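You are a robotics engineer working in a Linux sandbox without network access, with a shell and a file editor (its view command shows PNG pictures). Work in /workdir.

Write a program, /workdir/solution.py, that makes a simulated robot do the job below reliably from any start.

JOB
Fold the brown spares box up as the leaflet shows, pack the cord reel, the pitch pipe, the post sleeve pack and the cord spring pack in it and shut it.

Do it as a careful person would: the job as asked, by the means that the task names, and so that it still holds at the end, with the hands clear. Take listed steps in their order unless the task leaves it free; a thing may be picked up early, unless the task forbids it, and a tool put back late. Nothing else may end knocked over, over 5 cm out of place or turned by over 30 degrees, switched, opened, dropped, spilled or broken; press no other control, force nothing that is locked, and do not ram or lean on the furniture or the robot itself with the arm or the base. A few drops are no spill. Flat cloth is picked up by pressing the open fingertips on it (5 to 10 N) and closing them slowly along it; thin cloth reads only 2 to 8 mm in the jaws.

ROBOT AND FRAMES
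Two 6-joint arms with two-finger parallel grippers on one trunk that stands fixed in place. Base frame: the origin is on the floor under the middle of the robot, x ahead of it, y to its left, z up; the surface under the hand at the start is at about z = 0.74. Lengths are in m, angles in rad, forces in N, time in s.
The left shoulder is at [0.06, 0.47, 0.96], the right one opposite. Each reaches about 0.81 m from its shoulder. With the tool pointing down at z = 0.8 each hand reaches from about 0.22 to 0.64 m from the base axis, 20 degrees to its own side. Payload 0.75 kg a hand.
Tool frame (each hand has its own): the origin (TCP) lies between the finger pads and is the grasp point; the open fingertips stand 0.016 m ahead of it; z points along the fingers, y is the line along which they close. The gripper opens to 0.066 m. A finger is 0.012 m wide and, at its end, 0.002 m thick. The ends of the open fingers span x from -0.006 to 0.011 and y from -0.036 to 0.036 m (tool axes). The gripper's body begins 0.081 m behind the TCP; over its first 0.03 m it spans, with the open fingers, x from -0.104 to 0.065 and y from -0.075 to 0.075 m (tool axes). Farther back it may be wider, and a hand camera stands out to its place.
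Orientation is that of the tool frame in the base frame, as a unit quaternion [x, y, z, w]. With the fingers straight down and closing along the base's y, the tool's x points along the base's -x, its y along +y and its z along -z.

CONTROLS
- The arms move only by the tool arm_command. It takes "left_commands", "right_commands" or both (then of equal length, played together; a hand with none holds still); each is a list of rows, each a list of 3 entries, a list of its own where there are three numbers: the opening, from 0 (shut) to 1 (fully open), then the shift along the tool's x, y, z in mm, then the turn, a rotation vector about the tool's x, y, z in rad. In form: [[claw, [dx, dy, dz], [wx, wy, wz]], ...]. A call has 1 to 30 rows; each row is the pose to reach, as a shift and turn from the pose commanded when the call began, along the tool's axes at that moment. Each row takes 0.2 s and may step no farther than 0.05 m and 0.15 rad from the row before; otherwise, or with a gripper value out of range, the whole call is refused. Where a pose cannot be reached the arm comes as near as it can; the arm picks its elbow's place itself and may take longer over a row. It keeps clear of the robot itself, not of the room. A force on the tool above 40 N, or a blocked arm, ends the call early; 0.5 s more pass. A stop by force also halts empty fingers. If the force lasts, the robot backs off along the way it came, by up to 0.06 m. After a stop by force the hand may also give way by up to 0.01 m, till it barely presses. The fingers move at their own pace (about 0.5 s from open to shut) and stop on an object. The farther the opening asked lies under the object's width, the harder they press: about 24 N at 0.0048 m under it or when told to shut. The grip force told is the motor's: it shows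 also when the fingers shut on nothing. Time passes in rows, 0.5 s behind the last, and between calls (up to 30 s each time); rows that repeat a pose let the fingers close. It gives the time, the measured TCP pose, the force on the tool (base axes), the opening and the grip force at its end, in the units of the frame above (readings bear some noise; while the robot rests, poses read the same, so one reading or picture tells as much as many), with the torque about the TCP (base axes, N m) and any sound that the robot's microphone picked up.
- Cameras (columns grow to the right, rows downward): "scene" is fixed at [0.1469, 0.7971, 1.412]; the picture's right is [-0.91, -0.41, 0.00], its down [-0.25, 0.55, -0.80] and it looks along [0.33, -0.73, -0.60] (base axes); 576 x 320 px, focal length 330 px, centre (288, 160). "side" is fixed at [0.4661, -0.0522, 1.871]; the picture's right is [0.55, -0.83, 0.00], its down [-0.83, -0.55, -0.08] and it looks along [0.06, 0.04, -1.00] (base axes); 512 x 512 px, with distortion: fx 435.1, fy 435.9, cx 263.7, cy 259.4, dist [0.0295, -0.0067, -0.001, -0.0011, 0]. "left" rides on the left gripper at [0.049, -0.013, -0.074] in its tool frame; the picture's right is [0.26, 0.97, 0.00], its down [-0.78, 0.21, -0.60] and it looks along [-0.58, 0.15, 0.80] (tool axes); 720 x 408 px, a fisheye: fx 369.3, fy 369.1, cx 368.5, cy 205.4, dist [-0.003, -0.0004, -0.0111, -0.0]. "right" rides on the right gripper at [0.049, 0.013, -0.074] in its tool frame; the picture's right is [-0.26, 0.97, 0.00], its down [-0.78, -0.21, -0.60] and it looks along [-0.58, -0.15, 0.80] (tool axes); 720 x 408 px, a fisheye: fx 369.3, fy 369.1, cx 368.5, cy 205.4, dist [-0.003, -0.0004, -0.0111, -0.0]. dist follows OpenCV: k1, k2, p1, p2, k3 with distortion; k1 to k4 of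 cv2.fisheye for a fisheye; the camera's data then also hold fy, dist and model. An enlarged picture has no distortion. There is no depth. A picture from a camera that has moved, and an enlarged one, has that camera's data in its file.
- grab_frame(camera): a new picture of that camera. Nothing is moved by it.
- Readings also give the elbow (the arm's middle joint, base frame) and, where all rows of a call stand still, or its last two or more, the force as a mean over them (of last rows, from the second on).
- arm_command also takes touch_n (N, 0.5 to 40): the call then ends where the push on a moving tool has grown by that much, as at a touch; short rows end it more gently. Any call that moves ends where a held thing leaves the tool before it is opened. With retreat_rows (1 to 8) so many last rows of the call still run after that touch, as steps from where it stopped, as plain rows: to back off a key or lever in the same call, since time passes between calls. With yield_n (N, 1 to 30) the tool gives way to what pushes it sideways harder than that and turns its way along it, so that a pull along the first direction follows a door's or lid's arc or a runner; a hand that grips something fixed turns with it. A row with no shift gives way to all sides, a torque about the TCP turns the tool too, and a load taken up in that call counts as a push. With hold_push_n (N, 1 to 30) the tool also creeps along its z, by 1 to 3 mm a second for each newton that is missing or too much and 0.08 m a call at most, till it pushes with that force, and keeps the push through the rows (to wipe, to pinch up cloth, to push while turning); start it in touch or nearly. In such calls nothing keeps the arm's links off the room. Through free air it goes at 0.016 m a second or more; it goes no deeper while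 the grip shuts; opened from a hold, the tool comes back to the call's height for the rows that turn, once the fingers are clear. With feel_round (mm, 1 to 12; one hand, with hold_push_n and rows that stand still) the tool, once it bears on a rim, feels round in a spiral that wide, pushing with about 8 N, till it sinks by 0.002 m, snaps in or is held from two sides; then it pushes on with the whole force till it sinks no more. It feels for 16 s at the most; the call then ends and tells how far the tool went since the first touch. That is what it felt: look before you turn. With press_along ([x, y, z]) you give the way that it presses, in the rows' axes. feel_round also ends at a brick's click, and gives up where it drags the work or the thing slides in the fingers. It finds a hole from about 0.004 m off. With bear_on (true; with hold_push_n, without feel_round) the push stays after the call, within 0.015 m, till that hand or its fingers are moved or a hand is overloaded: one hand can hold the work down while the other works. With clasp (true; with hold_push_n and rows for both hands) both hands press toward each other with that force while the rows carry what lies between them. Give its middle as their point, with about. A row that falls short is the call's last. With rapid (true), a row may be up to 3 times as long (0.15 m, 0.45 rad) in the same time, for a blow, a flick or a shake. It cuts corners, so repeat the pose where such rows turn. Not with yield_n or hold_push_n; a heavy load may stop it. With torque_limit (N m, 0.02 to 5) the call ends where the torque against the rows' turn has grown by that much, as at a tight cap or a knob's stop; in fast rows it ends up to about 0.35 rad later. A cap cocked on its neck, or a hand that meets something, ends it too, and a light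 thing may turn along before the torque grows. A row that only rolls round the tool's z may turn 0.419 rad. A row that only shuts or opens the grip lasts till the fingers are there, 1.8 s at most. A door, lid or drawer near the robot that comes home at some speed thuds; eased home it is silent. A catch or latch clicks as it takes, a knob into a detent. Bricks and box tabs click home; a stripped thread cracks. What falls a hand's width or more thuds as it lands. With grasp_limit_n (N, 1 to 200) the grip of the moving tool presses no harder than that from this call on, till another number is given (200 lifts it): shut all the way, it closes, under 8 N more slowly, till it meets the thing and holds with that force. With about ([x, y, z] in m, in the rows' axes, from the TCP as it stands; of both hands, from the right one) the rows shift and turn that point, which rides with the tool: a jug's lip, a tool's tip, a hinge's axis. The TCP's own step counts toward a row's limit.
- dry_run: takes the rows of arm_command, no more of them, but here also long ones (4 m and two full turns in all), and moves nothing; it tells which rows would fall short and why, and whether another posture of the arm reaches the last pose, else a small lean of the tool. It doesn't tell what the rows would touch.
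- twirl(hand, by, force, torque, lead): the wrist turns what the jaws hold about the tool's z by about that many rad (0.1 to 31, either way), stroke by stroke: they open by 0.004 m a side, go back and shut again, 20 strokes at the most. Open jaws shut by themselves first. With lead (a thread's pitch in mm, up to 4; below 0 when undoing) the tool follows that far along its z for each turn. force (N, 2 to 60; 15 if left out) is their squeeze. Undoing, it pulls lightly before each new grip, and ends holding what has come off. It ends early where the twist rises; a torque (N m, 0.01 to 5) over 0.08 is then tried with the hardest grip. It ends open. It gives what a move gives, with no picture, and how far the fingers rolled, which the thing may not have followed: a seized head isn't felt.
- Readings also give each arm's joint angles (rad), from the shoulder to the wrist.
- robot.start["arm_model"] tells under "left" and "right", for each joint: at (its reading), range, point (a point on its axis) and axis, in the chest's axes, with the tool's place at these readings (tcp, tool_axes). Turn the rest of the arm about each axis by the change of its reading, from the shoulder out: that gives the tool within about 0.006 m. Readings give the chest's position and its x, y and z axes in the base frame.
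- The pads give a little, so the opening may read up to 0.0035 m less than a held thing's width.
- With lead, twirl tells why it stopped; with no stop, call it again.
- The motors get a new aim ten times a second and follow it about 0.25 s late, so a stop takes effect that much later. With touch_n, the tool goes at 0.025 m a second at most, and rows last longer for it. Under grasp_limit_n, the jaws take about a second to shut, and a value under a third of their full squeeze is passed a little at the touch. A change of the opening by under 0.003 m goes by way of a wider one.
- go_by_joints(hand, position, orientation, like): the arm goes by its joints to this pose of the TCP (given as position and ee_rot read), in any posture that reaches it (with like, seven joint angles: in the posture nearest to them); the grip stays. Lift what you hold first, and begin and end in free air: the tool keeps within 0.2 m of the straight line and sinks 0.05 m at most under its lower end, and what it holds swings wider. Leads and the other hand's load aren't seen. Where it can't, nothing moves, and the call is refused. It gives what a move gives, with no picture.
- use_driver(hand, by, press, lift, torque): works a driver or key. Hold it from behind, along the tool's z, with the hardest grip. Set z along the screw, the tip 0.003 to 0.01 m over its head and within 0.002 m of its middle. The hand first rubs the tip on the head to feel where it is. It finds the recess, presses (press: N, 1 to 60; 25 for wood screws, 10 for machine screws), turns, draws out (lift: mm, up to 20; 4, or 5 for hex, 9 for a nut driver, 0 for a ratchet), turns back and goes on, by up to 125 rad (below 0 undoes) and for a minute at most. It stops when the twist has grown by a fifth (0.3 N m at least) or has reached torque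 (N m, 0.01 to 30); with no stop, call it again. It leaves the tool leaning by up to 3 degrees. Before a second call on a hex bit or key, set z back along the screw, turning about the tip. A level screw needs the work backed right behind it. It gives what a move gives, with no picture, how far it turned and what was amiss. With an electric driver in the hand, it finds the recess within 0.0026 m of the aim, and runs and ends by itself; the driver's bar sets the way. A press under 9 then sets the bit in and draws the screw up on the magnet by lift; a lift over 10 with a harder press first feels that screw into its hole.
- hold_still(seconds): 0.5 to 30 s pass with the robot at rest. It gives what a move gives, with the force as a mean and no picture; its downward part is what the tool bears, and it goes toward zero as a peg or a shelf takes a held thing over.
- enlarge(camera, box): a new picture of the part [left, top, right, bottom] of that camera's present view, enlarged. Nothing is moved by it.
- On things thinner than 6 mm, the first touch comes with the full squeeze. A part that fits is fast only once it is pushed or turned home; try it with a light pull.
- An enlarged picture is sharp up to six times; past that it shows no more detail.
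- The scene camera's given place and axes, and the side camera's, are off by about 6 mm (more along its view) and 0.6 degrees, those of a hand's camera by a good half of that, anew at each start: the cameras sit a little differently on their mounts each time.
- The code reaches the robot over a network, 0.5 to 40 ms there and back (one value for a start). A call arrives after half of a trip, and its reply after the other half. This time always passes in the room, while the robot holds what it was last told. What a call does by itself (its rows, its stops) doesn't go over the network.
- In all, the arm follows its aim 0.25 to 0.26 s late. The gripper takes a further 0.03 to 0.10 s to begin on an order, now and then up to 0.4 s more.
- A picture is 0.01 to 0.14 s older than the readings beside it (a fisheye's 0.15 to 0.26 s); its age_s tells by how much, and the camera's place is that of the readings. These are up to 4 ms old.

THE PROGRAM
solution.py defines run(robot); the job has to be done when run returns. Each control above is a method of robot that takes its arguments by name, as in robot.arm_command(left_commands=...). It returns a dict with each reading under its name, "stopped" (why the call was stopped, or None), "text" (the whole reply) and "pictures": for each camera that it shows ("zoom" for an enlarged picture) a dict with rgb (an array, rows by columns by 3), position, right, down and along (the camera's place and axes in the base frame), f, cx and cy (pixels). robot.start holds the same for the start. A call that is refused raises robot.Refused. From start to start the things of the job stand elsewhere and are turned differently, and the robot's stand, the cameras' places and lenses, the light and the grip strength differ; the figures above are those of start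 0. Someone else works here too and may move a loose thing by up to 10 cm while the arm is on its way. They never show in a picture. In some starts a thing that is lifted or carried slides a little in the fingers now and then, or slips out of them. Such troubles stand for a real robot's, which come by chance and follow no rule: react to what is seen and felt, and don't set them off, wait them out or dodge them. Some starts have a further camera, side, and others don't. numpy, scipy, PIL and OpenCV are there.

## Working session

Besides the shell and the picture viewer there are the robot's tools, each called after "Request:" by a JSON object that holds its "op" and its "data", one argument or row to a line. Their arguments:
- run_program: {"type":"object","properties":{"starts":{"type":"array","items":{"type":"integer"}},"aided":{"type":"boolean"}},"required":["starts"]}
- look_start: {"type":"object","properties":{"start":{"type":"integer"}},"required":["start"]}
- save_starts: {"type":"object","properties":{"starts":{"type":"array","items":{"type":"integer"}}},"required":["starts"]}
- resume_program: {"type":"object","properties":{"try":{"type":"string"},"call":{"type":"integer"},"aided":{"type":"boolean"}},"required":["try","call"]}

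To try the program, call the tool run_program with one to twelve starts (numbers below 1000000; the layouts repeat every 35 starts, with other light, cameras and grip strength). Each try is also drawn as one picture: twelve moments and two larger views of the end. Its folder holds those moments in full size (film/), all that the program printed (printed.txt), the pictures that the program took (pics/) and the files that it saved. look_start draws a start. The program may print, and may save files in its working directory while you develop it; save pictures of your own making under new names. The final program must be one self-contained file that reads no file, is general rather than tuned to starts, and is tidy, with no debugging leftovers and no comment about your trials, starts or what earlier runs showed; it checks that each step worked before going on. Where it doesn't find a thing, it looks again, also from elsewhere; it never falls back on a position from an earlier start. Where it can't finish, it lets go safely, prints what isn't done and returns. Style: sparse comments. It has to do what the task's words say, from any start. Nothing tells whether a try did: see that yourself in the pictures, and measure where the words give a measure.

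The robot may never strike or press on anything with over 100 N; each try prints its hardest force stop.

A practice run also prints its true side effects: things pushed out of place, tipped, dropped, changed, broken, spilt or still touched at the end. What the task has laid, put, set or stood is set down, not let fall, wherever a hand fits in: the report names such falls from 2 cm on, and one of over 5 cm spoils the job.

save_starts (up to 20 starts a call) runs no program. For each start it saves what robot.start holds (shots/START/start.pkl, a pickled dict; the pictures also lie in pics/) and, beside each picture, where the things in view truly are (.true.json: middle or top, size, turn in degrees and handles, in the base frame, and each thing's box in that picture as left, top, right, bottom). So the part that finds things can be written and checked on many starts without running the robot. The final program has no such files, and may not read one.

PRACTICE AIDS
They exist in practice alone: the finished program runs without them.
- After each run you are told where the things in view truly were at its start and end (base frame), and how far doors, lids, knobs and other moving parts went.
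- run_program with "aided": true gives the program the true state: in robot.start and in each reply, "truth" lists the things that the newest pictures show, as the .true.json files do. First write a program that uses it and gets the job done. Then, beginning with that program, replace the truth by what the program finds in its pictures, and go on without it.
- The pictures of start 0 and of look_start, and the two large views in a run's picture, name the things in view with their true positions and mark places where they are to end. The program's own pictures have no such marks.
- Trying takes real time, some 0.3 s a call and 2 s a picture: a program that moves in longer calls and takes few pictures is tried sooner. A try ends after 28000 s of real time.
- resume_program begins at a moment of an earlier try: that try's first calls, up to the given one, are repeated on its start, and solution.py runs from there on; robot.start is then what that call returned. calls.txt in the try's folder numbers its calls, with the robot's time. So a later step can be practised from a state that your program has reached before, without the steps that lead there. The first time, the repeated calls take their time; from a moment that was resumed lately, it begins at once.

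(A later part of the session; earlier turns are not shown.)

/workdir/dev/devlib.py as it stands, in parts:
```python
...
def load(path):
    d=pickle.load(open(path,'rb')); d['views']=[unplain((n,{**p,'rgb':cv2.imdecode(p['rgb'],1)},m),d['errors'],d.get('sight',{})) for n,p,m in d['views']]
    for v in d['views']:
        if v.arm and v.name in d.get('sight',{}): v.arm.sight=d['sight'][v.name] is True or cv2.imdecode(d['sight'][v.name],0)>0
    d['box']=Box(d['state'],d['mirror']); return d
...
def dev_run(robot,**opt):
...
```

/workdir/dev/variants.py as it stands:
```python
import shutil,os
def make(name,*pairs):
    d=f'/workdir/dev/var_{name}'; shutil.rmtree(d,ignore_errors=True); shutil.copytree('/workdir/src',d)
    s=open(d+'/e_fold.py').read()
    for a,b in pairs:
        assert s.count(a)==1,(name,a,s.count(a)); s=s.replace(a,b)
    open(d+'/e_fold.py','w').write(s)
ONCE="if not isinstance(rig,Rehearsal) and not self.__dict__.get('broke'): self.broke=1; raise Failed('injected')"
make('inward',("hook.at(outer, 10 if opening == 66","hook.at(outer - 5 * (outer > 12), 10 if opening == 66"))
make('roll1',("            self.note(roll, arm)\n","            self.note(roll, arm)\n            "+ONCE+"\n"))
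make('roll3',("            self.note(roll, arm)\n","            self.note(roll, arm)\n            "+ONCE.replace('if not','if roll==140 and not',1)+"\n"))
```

```bash
cd /workdir; python3 dev/variants.py; ls shots | tr '\n' ' '; cat > solution.py <<'EOF'
import sys,os,pickle; sys.path.insert(0,'/workdir/dev')
import numpy as np
V={14:'inward',13:'inward',8:'roll1',11:'roll1',1:'roll3'}
def run(robot):
    for n,v in V.items():
        s=pickle.load(open(f'/workdir/shots/{n}/start.pkl','rb'))
        if all(np.abs(np.array(s[k])-robot.start[k]).max()<0.0015 for k in('left_position','right_position')): os.environ['SRC']='/workdir/dev/var_'+v
    import devlib
    print(devlib.SRC)
    devlib.dev_run(robot,trust=False,pics=False,notes=True,stop='back ear')
EOF
cat dev/devlib.py; cat src/g_job.py
```

```text
0 1 10 11 12 13 14 15 16 17 18 19 2 20 21 22 23 24 25 26 27 28 29 3 30 31 32 33 34 4 5 6 7 8 9 import glob,sys,pickle,time,os,traceback
SRC=os.environ.get('SRC','/workdir/src')
exec(compile(''.join(open(f).read() for f in sorted(glob.glob(SRC+'/*.py'))),'/tmp/all.py','exec'))
from scipy.spatial import cKDTree
np.set_printoptions(precision=4,suppress=True,linewidth=200)
OPT=dict(trust=False,pics=False,notes=True,stop=None,skip=0)
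def r1(v,n=1): return str(np.round(A(v,float),n).tolist()).replace(',','')
class Spy:
    def __init__(s,robot,n=0): s.r=robot; s.start=robot.start; s.Refused=robot.Refused; s.n=n; s.truth={}; s.fresh=set(); s.clock=0; s.note(robot.start)
    def note(s,r):
        if r.get('truth'): s.fresh=set()
        for t in r.get('truth') or []:
            k=t['name'].replace('brown spares box ',''); s.truth[k]=t; s.fresh.add(k)
        for l in r.get('text','').split('\n'):
            if l and not(l.startswith(('left','right','clock','chest','taken','stops so far')) and 'short' not in l or 'times; it has' in l): print('   >>',s.n,l[:200])
        if 'clock' in r: s.clock=r['clock']
    def __getattr__(s,name):
        def f(**k):
            s.n+=1; r=getattr(s.r,name)(**k); s.note(r); return r
        return f
LONG={'right side':'side','left side':'side','right front ear':'front_ear','left front ear':'front_ear','right back ear':'back_ear','left back ear':'back_ear','front wall':'front_wall','wall top':'wall_top','inner wall':'inner_wall','back wall':'back_wall','lid':'lid','lid flap':'flap','right lid wing':'wing','left lid wing':'wing'}
def short(n): return ''.join(w[0] for w in n.split('_')).upper() if '_' in n and n not in('front_wall','far_wing') else {'front_wall':'FRONT','far_wing':'FWG'}.get(n,n)
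def true_angles(rig,mirror,fresh=True):
    out={}
    for k,t in rig.robot.truth.items():
        if k in LONG and(not fresh or k in rig.robot.fresh):
            pre=('far_' if(mirror>0)==k.startswith('right') else 'near_') if k.startswith(('left','right')) else ''
            out[pre+LONG[k]]=t['now']
    return out
def true_pose(rig):
    T=rig.robot.truth; t=T['brown spares box']; yaw=rad(t['yaw'])
    ks=[k for k in('lid flap','lid','back wall','front wall') if k in rig.robot.fresh and abs(T[k]['pivot'][2]-0.7415)<0.002]
    if ks:
        k=ks[0]; d=(A(T[k]['pivot'])-t['centre'])*(-1 if k=='front wall' else 1); y2=np.arctan2(d[1],d[0])-np.pi/2
        if abs(wrap(y2-yaw))<rad(0.8): yaw+=np.clip(wrap(y2-yaw),-rad(0.5),rad(0.5))
    return A([*t['centre'][:2],yaw])
def aided(rig): return 'brown spares box' in getattr(rig.robot,'truth',{})
def pose_err(rig,box):
    e=box.pose-true_pose(rig); e[2]=wrap(e[2]); return e*[1000,1000,57.3]
def plain(v): return(v.name,{k:x for k,x in v.data.items()},None if v.arm is None else v.motors)
def unplain(p,errors,sight={}):
    arm=None
    if p[2] is not None:
        arm=Arm(p[0]); arm.motors=p[2]; m=sight.get(p[0],True); arm.sight=m is True or cv2.imdecode(m,0)>0
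    return View(p[1],p[0],arm,errors[p[0]])
def dump(self,kind,views,**extra):
    rig=self.rig
    if aided(rig): extra.update(true=true_pose(rig),angles=true_angles(rig,self.box.mirror),old=true_angles(rig,self.box.mirror,False),items={n:rig.robot.truth.get(n) for n,_,_ in ITEMS})
    V=[(n,{**d,'rgb':cv2.imencode('.webp',d['rgb'],[cv2.IMWRITE_WEBP_QUALITY,101])[1]},m) for n,d,m in map(plain,views)]
    pickle.dump(dict(views=V,errors=rig.errors,state=self.box.state,mirror=self.box.mirror,todo=self.todo,sight={a.name:a.sight is True or cv2.imencode('.png',a.sight*np.uint8(255))[1] for a in rig.arms},**extra),open(f'{kind}_{rig.robot.n:04d}.pk','wb'))
def load(path):
    d=pickle.load(open(path,'rb')); d['views']=[unplain((n,{**p,'rgb':cv2.imdecode(p['rgb'],1)},m),d['errors'],d.get('sight',{})) for n,p,m in d['views']]
    for v in d['views']:
        if v.arm and v.name in d.get('sight',{}): v.arm.sight=d['sight'][v.name] is True or cv2.imdecode(d['sight'][v.name],0)>0
    d['box']=Box(d['state'],d['mirror']); return d
def _note(self,tag,arm,cam='scene',pic=False,shape=None):
    if not OPT['notes'] or isinstance(self.rig,Rehearsal): return
    rig=self.rig; box=self.box; p=box.local(arm.pose[0]); e=p-box.local(arm.aim[0]); more=''
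    if pic and OPT['pics']: rig.overview(arm.pose[0]+A(list(product(*[(-.09,.09)]*3))))
    elif cam and OPT['pics'] and aided(rig): rig.call('grab_frame',camera='scene')
    if OPT['pics'] and aided(rig) and(cam or pic): more=' '.join(f'{short(k)}={v:.0f}' for k,v in true_angles(rig,box.mirror).items() if abs(v-box[k])>2.5 or k in OPT.get("show",()))+' d'+r1(-pose_err(rig,box))
    print(f'    [{rig.robot.n}] {tag}: p',r1(p,0),'err',r1(e),'F',r1(box.local(box.at(0,0)+arm.felt*MM),0),'w %.1f N %.0f'%(arm.width*1000,arm.squeeze),more)
def _note_near(self,views):
    b,res=exactly(views,self.box); d=self.box.local(b.at(0,0))
    print(f'    [{self.rig.robot.n}] near: misfit {misfit(views,self.box,0):.3f} shift',r1([*d[:2],np.degrees(b.pose[2]-self.box.pose[2])]),len(res))
    dump(self,'near',views)
def _note_cal(self,views,misses):
    rig=self.rig; print(f'  [{rig.robot.n}] cal n={len(misses)} med={np.median(misses):.2f}',r1(self.box.pose,3),'err '+r1(pose_err(rig,self.box)) if aided(rig) else '')
    for n,e in rig.errors.items(): print('     ',n,r1(e*1000,0))
    dump(self,'cal',views)
def _note_fit(self,views,loose,misses):
    rig=self.rig; b=self.box; T=true_angles(rig,b.mirror) if aided(rig) else {}
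    names=[n for n in PANELS if n in loose or abs(T.get(n,b[n])-b[n])>5]
    print(f'  [{rig.robot.n}] t={rig.robot.clock:.0f} fit',r1([b.pose[0]*1000,b.pose[1]*1000,np.degrees(b.pose[2])]),'err '+r1(pose_err(rig,b)) if aided(rig) else '',' '.join(f'{short(n)}={b[n]:.0f}'+(f'({T[n]:.0f})' if n in T else '') for n in names),f'n={np.sum(misses<1.5)}/{len(misses)} mis={misfit(views,b):.3f}')
    dump(self,'fit',views,loose=loose,before=self.__dict__.get('before'))
    if OPT['trust'] and T:
        bad={n:a for n,a in T.items() if abs(a-b[n])>7 and n not in('wall_top','inner_wall')}
        if bad: print('     TRUTH used for',list(bad)); self.box=b.bent(**bad)
        if np.abs(pose_err(rig,b)*[1,1,3]).max()>9: print('     TRUTH used for pose'); e=pose_err(rig,b)/[1000,1000,57.3]; self.box=self.box.placed(b.pose-e)
def _note_failed(self,f): print(f'  [{self.rig.robot.n}] FAILED:',f)
def _note_item(self,tag,item,yaw=None):
    T=getattr(self.rig.robot,'truth',{}).get(item.name); s=''
    if yaw is not None:
        s=r1(item.p[:2],3)
        if T: s+=' err '+r1([*(item.p-T['centre'])[:2]*1000,np.degrees(wrap(2*(item.yaw-rad(T['yaw'])))/2)*(not item.round)])+f" tilt {T['tilt']}"
    if yaw is not None or OPT['notes']: print(f'    [{self.rig.robot.n}] {tag}',s)
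def _sees(self,box,arms):
    views=[self.look(a) for a in arms]; _note_near(self.job,views); return misfit(views,box,0)<0.06
Rig.sees=_sees
Folder.note=_note; Job.note_cal=_note_cal; Job.note_fit=_note_fit; Job.note_failed=_note_failed; Packer.note_item=_note_item
_settle,_find=Rig.settle,Item.find
def settle(self,*arms,**k):
    before=[(a.way.copy(),a.aim_q-a.q,np.linalg.norm(a.pose[0]-a.aim[0])) for a in arms]; _settle(self,*arms,**k)
    with open('settle.txt','a') as f:
        for a,(w,m,e) in zip(arms,before): print(self.robot.n,a.side,*np.round(np.r_[a.aim_q,w,m*1000,e*1000,np.linalg.norm(a.pose[0]-a.aim[0])*1000],2),file=f)
def find(self,views):
    ok=_find(self,views); job=OPT.get('job')
    if job:
        if len(views)==1: dump(job,'item',views,item=self.name)
        if ok: job.note_item(f'{self.name} found ({self.score:.2f})',self,0)
        else: print('    ',self.name,'not found in',len(views),round(self.score,2))
    return ok
Rig.settle,Item.find=settle,find
class Halt(Exception): pass
def checkpoint(job,what):
    rig=job.rig; r=rig.robot
    w=watched(rig)
    if w: print('        ',w)
    print(f'[{r.n}] t={r.clock:.0f} real={time.time()-T0:.0f} {what}')
    if isinstance(r,Spy) and not isinstance(r.r,Fake):
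        sc=rig.scene; rig.robot=None; rig.scene=plain(sc)
        pickle.dump((job,r.n,r.truth),open(f'state_{r.n:04d}.pkl','wb')); rig.robot=r; rig.scene=sc
    if OPT['stop'] and OPT['stop'] in what: raise Halt()
_repeat,_handle,_measure=Job.attempt,Job.handle,Job.measure
def repeat(self,what,action,*a,**k):
    def act():
        if not isinstance(self.rig,Rehearsal): checkpoint(self,what)
        action()
    return _repeat(self,what,act,*a,**k)
def handle(self,item,what,action,done):
    def act(): checkpoint(self,what); action()
    return _handle(self,item,what,act,done)
def measure(self,*a,**k):
    self.before=self.box.state; return _measure(self,*a,**k)
Job.attempt,Job.handle,Job.measure=repeat,handle,measure
T0=time.time()
def resumed(robot):
    best=[]
    for f in sorted(glob.glob('/workdir/runs/*/state_*.pkl'),reverse=True):
        job,n,truth=pickle.load(open(f,'rb'))
        if sum(np.abs(a.chain(a.motors)[0]-robot.start[a.name+'_position']).sum() for a in job.rig.arms)<0.002 and abs(job.__dict__.get('clock',robot.start['clock'])-robot.start['clock'])<12:
            print('resumed',f); job.rig.robot=Spy(robot,n); job.rig.robot.truth={**truth,**job.rig.robot.truth}; job.rig.scene=unplain(job.rig.scene,job.rig.errors); return job
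    raise RuntimeError('no state')
_cp=checkpoint
def checkpoint(job,what): job.clock=job.rig.robot.clock; _cp(job,what)
def dev_run(robot,**opt):
    OPT.update(opt); out=sys.stdout; sys.stdout=open('log.txt','w',buffering=1); end='done'
    job=resumed(robot) if robot.start['clock']>3 else Job(Spy(robot))
    OPT['job']=job.rig.job=job; parts=['begin','fold_tray','fold_lid','pack','shut']
    try:
        if OPT.get('first'): OPT['first'](job)
        for p in parts[parts.index(job.__dict__.get('part','begin')):]: job.part=p; getattr(job,p)()
        checkpoint(job,'END')
    except Halt: end='halted'
    except (Failed,robot.Refused) as f: end=f'not done: {job.todo} ({f})'; traceback.print_exc(limit=-2,file=sys.stdout); job.rig.let_go(job.free_height())
    except Exception: end='crash'; traceback.print_exc(file=sys.stdout)
    print(end,f't={job.rig.robot.clock:.0f} real={time.time()-T0:.0f}'); print(end,file=out)

def _grid(x,y,z,step=14):
    ax=[np.linspace(a,b,max(2,int(np.ceil((b-a)/step))+1)) for a,b in(x,y,z)]
    P=np.stack(np.meshgrid(*ax,indexing='ij'),-1); m=np.ones(P.shape[:3],bool); m[1:-1,1:-1,1:-1]=False
    return P[m]*MM
DBODY=np.vstack([_grid((-25,22),(-75,75),(-130,-97)),_grid((-107,-55),(-22,22),(-145,-105)),_grid((-55,-25),(-15,15),(-150,-120)),_grid((27,62),(-30,30),(-125,-88)),_grid((-28,25),(-30,30),(-235,-130),20)])
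def hand_cloud(arm,q,grip):
    p,R=arm.tip(q); o=grip*33; F=[]
    for d in(0,12,25,40,55,75,97):
        w=6+min(d,60)*0.3; t=2+min(d,75)*0.38
        for s in(-1,1):
            for x in(-w,0,w): F+=[(x,s*(o+d*0.08),-d),(x,s*(o+t),-d)]
    P=np.vstack([A(F)*MM,DBODY])@R.T+p
    pts=arm.chain(q)[2]; e,w=pts[2],pts[3]; ax=unit(w-e); u=unit(cross(ax,Z)); v=cross(ax,u)
    return np.vstack([P,A([e+(w-e)*s+0.035*(u*np.cos(a)+v*np.sin(a)) for s in np.linspace(0,1.08,12) for a in np.arange(6)*np.pi/3])])
def _cloud():
    K,P=[],[]
    for k,(_,_,_,o) in enumerate(PANELS.values()):
        o=A(o,np.float32)
        for x in np.arange(o[:,0].min(),o[:,0].max()+6,6):
            for y in np.arange(o[:,1].min(),o[:,1].max()+6,6):
                if cv2.pointPolygonTest(o,(float(x),float(y)),True)>-1.5: K.append(k); P.append((x,y,1.5))
    return A(K),A(P)
CLOUD=_cloud()
def watched(rig):
    w=rig.__dict__.get('watch',{}); rig.watch={}
    return ' '.join(f'{k}={v*1000:.0f}' for k,v in w.items())
_play,_swing=Rig.play,Rig.swing
def _watched(self,rows,**k):
    w=self.__dict__.setdefault('watch',{}); job=self.__dict__.get('job')
    T=cKDTree(job.box.points(*CLOUD)) if self.__dict__.get('swinging') and job and job.box else None
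    for i in range(len(next(iter(rows.values())))):
        C={a:hand_cloud(a,rows[a][i][4],rows[a][i][2]) if a in rows else hand_cloud(a,a.aim_q,a.grip) for a in self.arms}
        P=np.vstack(list(C.values()))
        for key,val in(('handsS' if self.__dict__.get('swinging') else 'hands',cKDTree(C[self.left]).query(C[self.right],distance_upper_bound=0.2)[0].min()),('plat',np.hypot(np.maximum(P[:,0]-0.18,0),np.maximum(P[:,2]-0.833,0)).min()),
                       ('-foot',-(P[:,0]-(P[:,2]-TABLE)*0.45)[np.abs(P[:,1])<0.4].max(initial=0)),('low',min(c[84:,2].min() for c in C.values())-TABLE),('elbow',min(rows[a][i][4][2] for a in rows)/10),('q4',min(rows[a][i][4][4] for a in rows)/10),
                       ('box',min(T.query(C[a],distance_upper_bound=0.2)[0].min() for a in rows) if T else 9)):
            w[key]=min(w.get(key,0.999),val)
    return _play(self,rows,**k)
def _swung(self,*a,**k):
    self.swinging=True
    try: return _swing(self,*a,**k)
    finally: self.swinging=False
class Fake:
    Refused=RuntimeError
    def __init__(s,start):
        s.arms={n:Arm(n) for n in('left','right')}; s.cmd={}; s.g={}; s.n=0; s.t=0
        for n,a in s.arms.items(): s.cmd[n]=(A(start[n+'_position']),Rotation.from_quat(start[n+'_ee_rot']).as_matrix()); s.g[n]=1
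        s.start={**s.reply(),'pictures':start['pictures']}
    def reply(s):
        r={'stopped':None,'text':'','clock':s.t}
        for n,a in s.arms.items():
            p,R=s.cmd[n]; q=a.solve(p+R@TIP,R)
            if q is None: q=s.__dict__[n]
            s.__dict__[n]=q; j=np.insert(q*a.signs,2,0)
            r.update({n+'_position':p,n+'_ee_rot':Rotation.from_matrix(R).as_quat(),n+'_joint angles':j,n+'_grip_width':max(0.003,s.g[n]*0.066) if abs(s.g[n]*66-39)>0.1 else 0.044,n+'_contact_force':[0,0,0]})
        return r
    def arm_command(s,**k):
        for n in s.arms:
            if n+'_commands' in k:
                rows=k[n+'_commands']; g,d,w=rows[-1]; p,R=s.cmd[n]; s.cmd[n]=(p+R@A(d)*MM,R@rot(w)); s.g[n]=g
        s.t+=0.5+0.2*len(rows)
        return s.reply()
    def go_by_joints(s,**k): return s.reply()
def draw(v,box,e=None):
    im=v.data['rgb'][:,:,::-1].copy()
    for c in np.split(v.project(box.outlines()),np.flatnonzero(np.diff(CORNERS[0]))+1): cv2.polylines(im,[(c*16).astype(np.int32)],True,(255,255,0),1,cv2.LINE_AA,4)
    if e is not None:
        for p in e.uv: cv2.circle(im,(int(p[0]*16),int(p[1]*16)),24,(0,0,255),-1,cv2.LINE_AA,4)
    return im
def classes(v):
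    cl=v.data['rgb'][:,:,::-1]//3; cl[v.pale]=255; cl[v.card]=(0,140,255); cl[v.table]=(0,120,0); return cl

Y=np.eye(3)[1]
_read=Arm.read
def read(self,reply):
    _read(self,reply); self.squeeze=reply.get(self.name+'_finger_force',0); self.felt=A(reply[self.name+'_contact_force'])
Arm.read=read
# ---------------------------------------------------------------- the job

# x, y towards the front wall and turn of the box for each part of the work
FOLDING, BENDING, PACKING = (0.411, 0.028, 1.5), (0.373, -0.014, -7), (0.39, 0, 90)
LIFTING = {1: (0.4, 0.02, 1), -1: (0.419, 0.04, 2.5)}
STANDING = {1: (0.411, 0.05, 3), -1: (0.421, 0.035, 1.5)}
NEARBY = A(sorted(product((0, -1, 1), (0, -1, 1), (0, -1, 1, -2, 2)), key=np.linalg.norm))
PLACING_ERRORS = NEARBY[:7] * [0.005, 0.008, 2]
# x, y, z, heading, lean and roll of the left hand; the right one mirrors it
SURVEY = [(0.30, 0.44, 1.04, 0, -5, 15), (0.27, 0.20, 1.04, 10, 0, 15), (0.36, 0.30, 1.04, 70, -5, 15)]
SIGHTS = [(0.415, 0.17, 1.03, -90, -5, 15), (0.33, 0.16, 0.95, 0, 0, 0), (0.30, 0.17, 0.88, -40, 25, 20),
          (0.45, 0.20, 0.86, -100, 30, -25), (0.40, 0.17, 0.93, -30, 10, 100), (0.36, 0.15, 0.84, -30, 0, -20)]


def both(rig, x, y, z, heading, lean, roll, middle=0.0):
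    return {a: Goal(A([x, middle + y * a.side, z]), leaning(heading * a.side, lean, roll * a.side), 1) for a in rig.arms}


def eye_at(arm, p, heading, lean):
    """The goal that brings a hand's camera to p."""
    R = leaning(heading, lean, 15 * arm.side)
    return Goal(arm.within_reach(p - R @ [0.046, -0.013 * arm.side, -0.09], R), R, 1)


class Job(Packer):
    todo = 'finding the blank'

    def free_height(self):
        return max(0.12, self.box.outlines()[:, 2].max() - TABLE + 0.05) if self.box else 0.12

    def survey(self, higher=0.0):
        """Views of the whole table."""
        rig, views = self.rig, []
        rig.rise(*rig.arms, height=self.free_height())
        for k, (x, y, z, *turn) in enumerate(SURVEY):
            views += rig.look_from(both(rig, x + higher / 2, y, z + higher, *turn))
            if k < 2:
                views.append(rig.overview(GRID[::20, ::20].reshape(-1, 3)))
        return views

    def calibrate(self, views, reaches):
        """Looks at the flat blank from many postures to learn the errors of joints and cameras."""
        rig = self.rig
        for k, sight in enumerate(SIGHTS):
            views += rig.look_from(both(rig, *sight, np.clip(0.6 * self.box.at(0, 70)[1], -0.04, 0.04)))
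            if k == 2:
                views.append(rig.overview(self.box.outlines() * 1.2 - self.box.at(0, 70) * 0.2))
        self.box, errors, misses = calibrate(views, roughly(views, self.box), rig.errors, reaches)
        good = len(misses) > 500 and np.median(misses) < 0.8
        if good:
            rig.errors = errors
            for arm in rig.arms:
                arm.correct(errors[arm.name])
                arm.sight = past_fingers([v for v in views if v.arm is arm])
        self.note_cal(views, misses)
        return good

    def find_blank(self):
        for higher in 0, 0.03, -0.04:
            views = self.survey(higher)
            self.box = find_box(views, Box([0, 0, 0]))
            if misfit(views, self.box) < 0.3 and self.calibrate(views, (40, 30, 20, 12, 6, 4)):
                return views
        raise Failed('the blank is not found')

    def find(self, item, views=None):
        for higher in 0, 0.03, -0.04:
            if item.find(views or self.survey(higher)):
                return
            views = None
        raise Failed(f'the {item.name} is not found')

    def sights(self, higher):
        """Where the hands look at the box from."""
        box, up = self.box, Z * higher
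        if abs(box.along(0, 1)[0]) > 0.7:
            return {a: eye_at(a, A([0.33, 0.21 * a.side, 1.13]) + up, -75 * a.side, 0) for a in self.rig.arms}
        ahead, back = bearing(box.along(0, 1)), bearing(box.along(0, -1))
        if self.free_height() > 0.16:
            return {self.front: eye_at(self.front, box.at(0, -175, 390) + up, ahead, 10),
                    self.back: eye_at(self.back, box.at(-150, 110, 420) + up, bearing(box.along(1, 0)), -10)}
        box = box.moved_to(*FOLDING) if abs(box.local(box.moved_to(*FOLDING).at(0, 0))[:2]).max() > 70 else box
        return {self.front: eye_at(self.front, box.at(0, -190, 380) + up, ahead, -5),
                self.back: eye_at(self.back, box.at(0, 210, 380) + up, back, -5)}

    def measure(self, loose=()):
        """Finds the box's place and the angles of the loose creases."""
        rig, views, expected = self.rig, [], self.box
        rig.rise(*rig.arms)
        for again in range(3):
            if again:
                views += self.survey(0.02 * (again - 1))
                self.box = max(self.box, Box(find_box(views, self.box).state, self.box.mirror), key=partial(overlap, views))
            else:
                views += rig.look_from(self.sights(0))
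                views.append(rig.overview(self.box.outlines() * 1.3 - self.box.at(0, 50) * 0.3))
            self.box, misses = exactly(views, roughly(views, self.box, loose), loose)
            for name in loose:
                if name.endswith('_ear') or name.endswith('_side') and self.box[name] > 45:
                    self.box = self.box.bent(**{name: plainest(views, self.box, name, expected[name])})
            self.note_fit(views, loose, misses)
            if misfit(views, self.box) < 0.04 and np.sum(misses < 1.5) > 60:
                return views
        raise Failed('the box is not seen as it should be')

    def attempt(self, what, action, loose=(), place=None):
        """Does a step and looks at the result. Gives the reason if it broke off."""
        reason = None
        if place:
            self.bring(place, action)
        self.todo = what
        try:
            action()
        except Failed as failure:
            reason = failure
            self.note_failed(failure)
            self.rig.let_go(self.free_height())
        expected = self.box.lid_turn
        self.measure(loose)
        if abs(self.box.lid_turn - expected) > 25:
            self.measure(loose)
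        return reason

    def repeat(self, what, action, done, loose=(), place=None, tries=3, mend=lambda reason: None):
        """Attempts a step again while the result falls short; mend comes between the attempts."""
        reason = None
        for k in range(tries):
            if done():
                return
            if k:
                print(f'Once more, {what}: {reason or "it fell short"}.')
                mend(reason)
            reason = self.attempt(what, action, loose, place)
        if not done():
            raise Failed(reason or 'it did not stay as it was put')

    def bring(self, place, step=None):
        """Moves the box to the place, unless the step that comes next is in reach already."""
        shift, spread = (self.slide, [0.012, 0.02, 8]) if self.box['front_wall'] > 60 else (self.drag, [0.004, 0.012, 2])

        def there():
            if step:
                return self.reaches(step, self.box)
            return np.all(np.abs(self.box.pose - self.box.moved_to(*place).pose) < [0.015, 0.02, 0.08])

        def move():
            best, most = self.box.moved_to(*place), 0
            for offset in NEARBY * spread if step else ():
                to, *off = (self.box.moved_to(*(place + offset + error)) for error in PLACING_ERRORS)
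                if self.reaches(step, to) and self.reaches(partial(shift, to), self.box):
                    margin = 1 + sum(self.reaches(step, box) for box in off)
                    if margin > most:
                        best, most = to, margin
                    if margin > len(off):
                        break
            shift(best)

        self.repeat('moving the box into reach', move, there, tries=12)

    def working_room(self):
        """The cells that the blank and the low parts of the hands will pass over."""
        to, mask = self.box.moved_to(*FOLDING), np.zeros(GRID.shape[:2], np.uint8)
        way = [self.box.changed((to.state - self.box.state) * share) for share in np.linspace(0, 1, 12)]
        for box in way + [to.moved_to(*place) for place in (*LIFTING.values(), *STANDING.values(), BENDING)]:
            mask |= painted(cells(box.outlines()), mask.shape)
        for place, *spans in (FOLDING, (35, 80), (-360, 0)), (FOLDING, (-170, 160), (-150, 150)), (BENDING, (5, 60), (0, 395)):
            cv2.fillConvexPoly(mask, cv2.convexHull(cells([to.moved_to(*place).at(*corner) for corner in product(*spans)])), 1)
        return cv2.distanceTransform(1 - mask, cv2.DIST_L2, 5) * CELL

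    def handle(self, item, what, action, done):
        self.todo, reason = what, None
        for _ in range(9):
            if item.p is None:
                self.find(item)
            if done():
                return
            was = item.p
            try:
                action()
            except Failed as failure:
                reason = failure
                print(f'Once more, {what}: {reason}.')
                self.rig.let_go(0.12)
                item.p = None if item.p is was else item.p
        raise Failed(reason or 'it did not stay where it was put')

    def clear_table(self, views):
        """Sets aside the things that lie in the way, or too far off to be taken from above."""
        for item in self.items:
            self.todo = f'finding the {item.name}'
            self.find(item, views)
        clearance = self.working_room()
        ground = from_above(views, lambda v: v.table, 0.01).astype(np.uint8)
        for item in self.items:
            cv2.circle(ground, cells(item.p).tolist(), 14, 1, -1)
        ground |= clearance == 0
        ground = cv2.morphologyEx(ground, cv2.MORPH_CLOSE, np.ones((3, 3)))
        self.room = (cv2.distanceTransform(ground, cv2.DIST_L2, 5) * CELL > 0.055) & (GRID[..., 0] > 0.28)

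        def clear(item):
            return clearance[tuple(cells(item.p)[::-1])] > item.size[0] / 2 + 0.012 and self.upright(item, 0.55)

        for item in sorted(self.items, key=lambda i: i.p[0]):
            self.handle(item, f'setting the {item.name} aside', partial(self.set_aside, item, self.room & (clearance > 0.06)),
                        partial(clear, item))

    def fold_tray(self):
        for side, name in SIDES.items():
            self.repeat(f'lifting the {name} side', partial(self.start_side, side), lambda: self.box[name + '_side'] > 4,
                        [name + '_side'], LIFTING[side], 5)
        for side, name in SIDES.items():
            self.repeat(f'folding the {name} side up', partial(self.fold_side, side), lambda: self.box[name + '_side'] > 79,
                        [name + '_side', ear_name(side, 1), ear_name(side, -1)], STANDING[side])
        self.fold_ears(-1)
        self.fold_front()
        self.repeat('pressing the tabs home', self.press_tabs, lambda: self.pressed, tries=4)
        self.fold_ears(1)

    def fold_ears(self, end):
        for side in SIDES:
            ear = ear_name(side, end)
            self.repeat(f'folding the {ear.replace("_", " ")} in', partial(self.fold_ear, side, end),
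                        lambda: self.box[ear] > 76 and not self.caught, [ear], FOLDING, 4,
                        lambda _: self.free_ears([side] if self.box[ear] > 76 else ()))

    def fold_front(self):
        def rolled():
            return self.box['inner_wall'] > 60

        def mend(_):
            if self.box['wall_top'] > 0 and not rolled():
                self.measure(['front_wall', 'wall_top'])
                self.free_ears(SIDES)

        self.repeat('rolling the front wall over', self.roll_front, lambda: rolled() and self.box['front_wall'] > 80,
                    ['front_wall'], FOLDING, 4, mend)

    def free_ears(self, sides):
        for side in sides:
            self.attempt(f'freeing the {SIDES[side]} front ear', partial(self.free_ear, side), [ear_name(side, -1)], FOLDING)

    def stand_lid(self):
        def standing_up():
            return self.box['back_wall'] > 25 and (self.box.on('lid', 0, 300)[2] > TABLE + 0.139 or self.box.lid_turn > 90)
        self.repeat('raising the back wall and the lid', self.raise_lid, standing_up, LID_PARTS[:3], BENDING, 4)

    def fold_in(self, panel, action, least, wanted):
        what = f'folding the {panel.replace("_", " ")} in'
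        self.repeat(what, action, lambda: self.box[panel] > least, LID_PARTS, BENDING)
        for _ in range(2):
            if self.box[panel] < wanted:
                self.attempt(what, action, LID_PARTS, BENDING)

    def fold_lid(self, square=87):
        self.stand_lid()
        for side, name in SIDES.items():
            self.fold_in(name + '_wing', partial(self.bend_wing, side), 75, square)
        self.fold_in('flap', self.bend_flap, 45, 63)

    def inside(self, item):
        x, y, _ = self.box.local(item.p)
        return abs(x) < 80 and abs(y) < 70

    def pack_one(self, item):
        if not self.upright(item, 0.565):
            away = np.abs(GRID[..., 1] - self.box.pose[1]) > 0.2
            return self.set_aside(item, self.room & away)
        self.put_in(item)
        if not item.find(self.measure()):
            item.p = None

    def pack(self):
        self.bring(PACKING)
        for item in self.items:
            self.handle(item, f'packing the {item.name}', partial(self.pack_one, item), partial(self.inside, item))
            item.packed = True

    def shut(self):
        def close():
            self.push_lid()
            self.tuck_flap()

        def mend(stuck):
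            if self.box.lid_turn < 130:
                self.fold_lid(90 if stuck else 83)

        self.fold_lid(0)
        self.repeat('shutting the lid', close, lambda: self.box.lid_turn > 174, LID_PARTS, BENDING, 6, mend)

    def begin(self):
        self.clear_table(self.find_blank())
        self.bring(FOLDING)
        self.todo = 'measuring the blank'
        if not self.calibrate([], (15, 8, 5, 4)):
            raise Failed('its outline is not seen well enough')

    def work(self):
        for part in self.begin, self.fold_tray, self.fold_lid, self.pack, self.shut:
            part()


def run(robot):
    job = Job(robot)
    try:
        job.work()
        print('Done: the box is folded, packed and shut.')
    except (Failed, robot.Refused) as failure:
        print(f'Not done: {job.todo} and all that follows it ({failure}).')
        job.rig.let_go(job.free_height())
```

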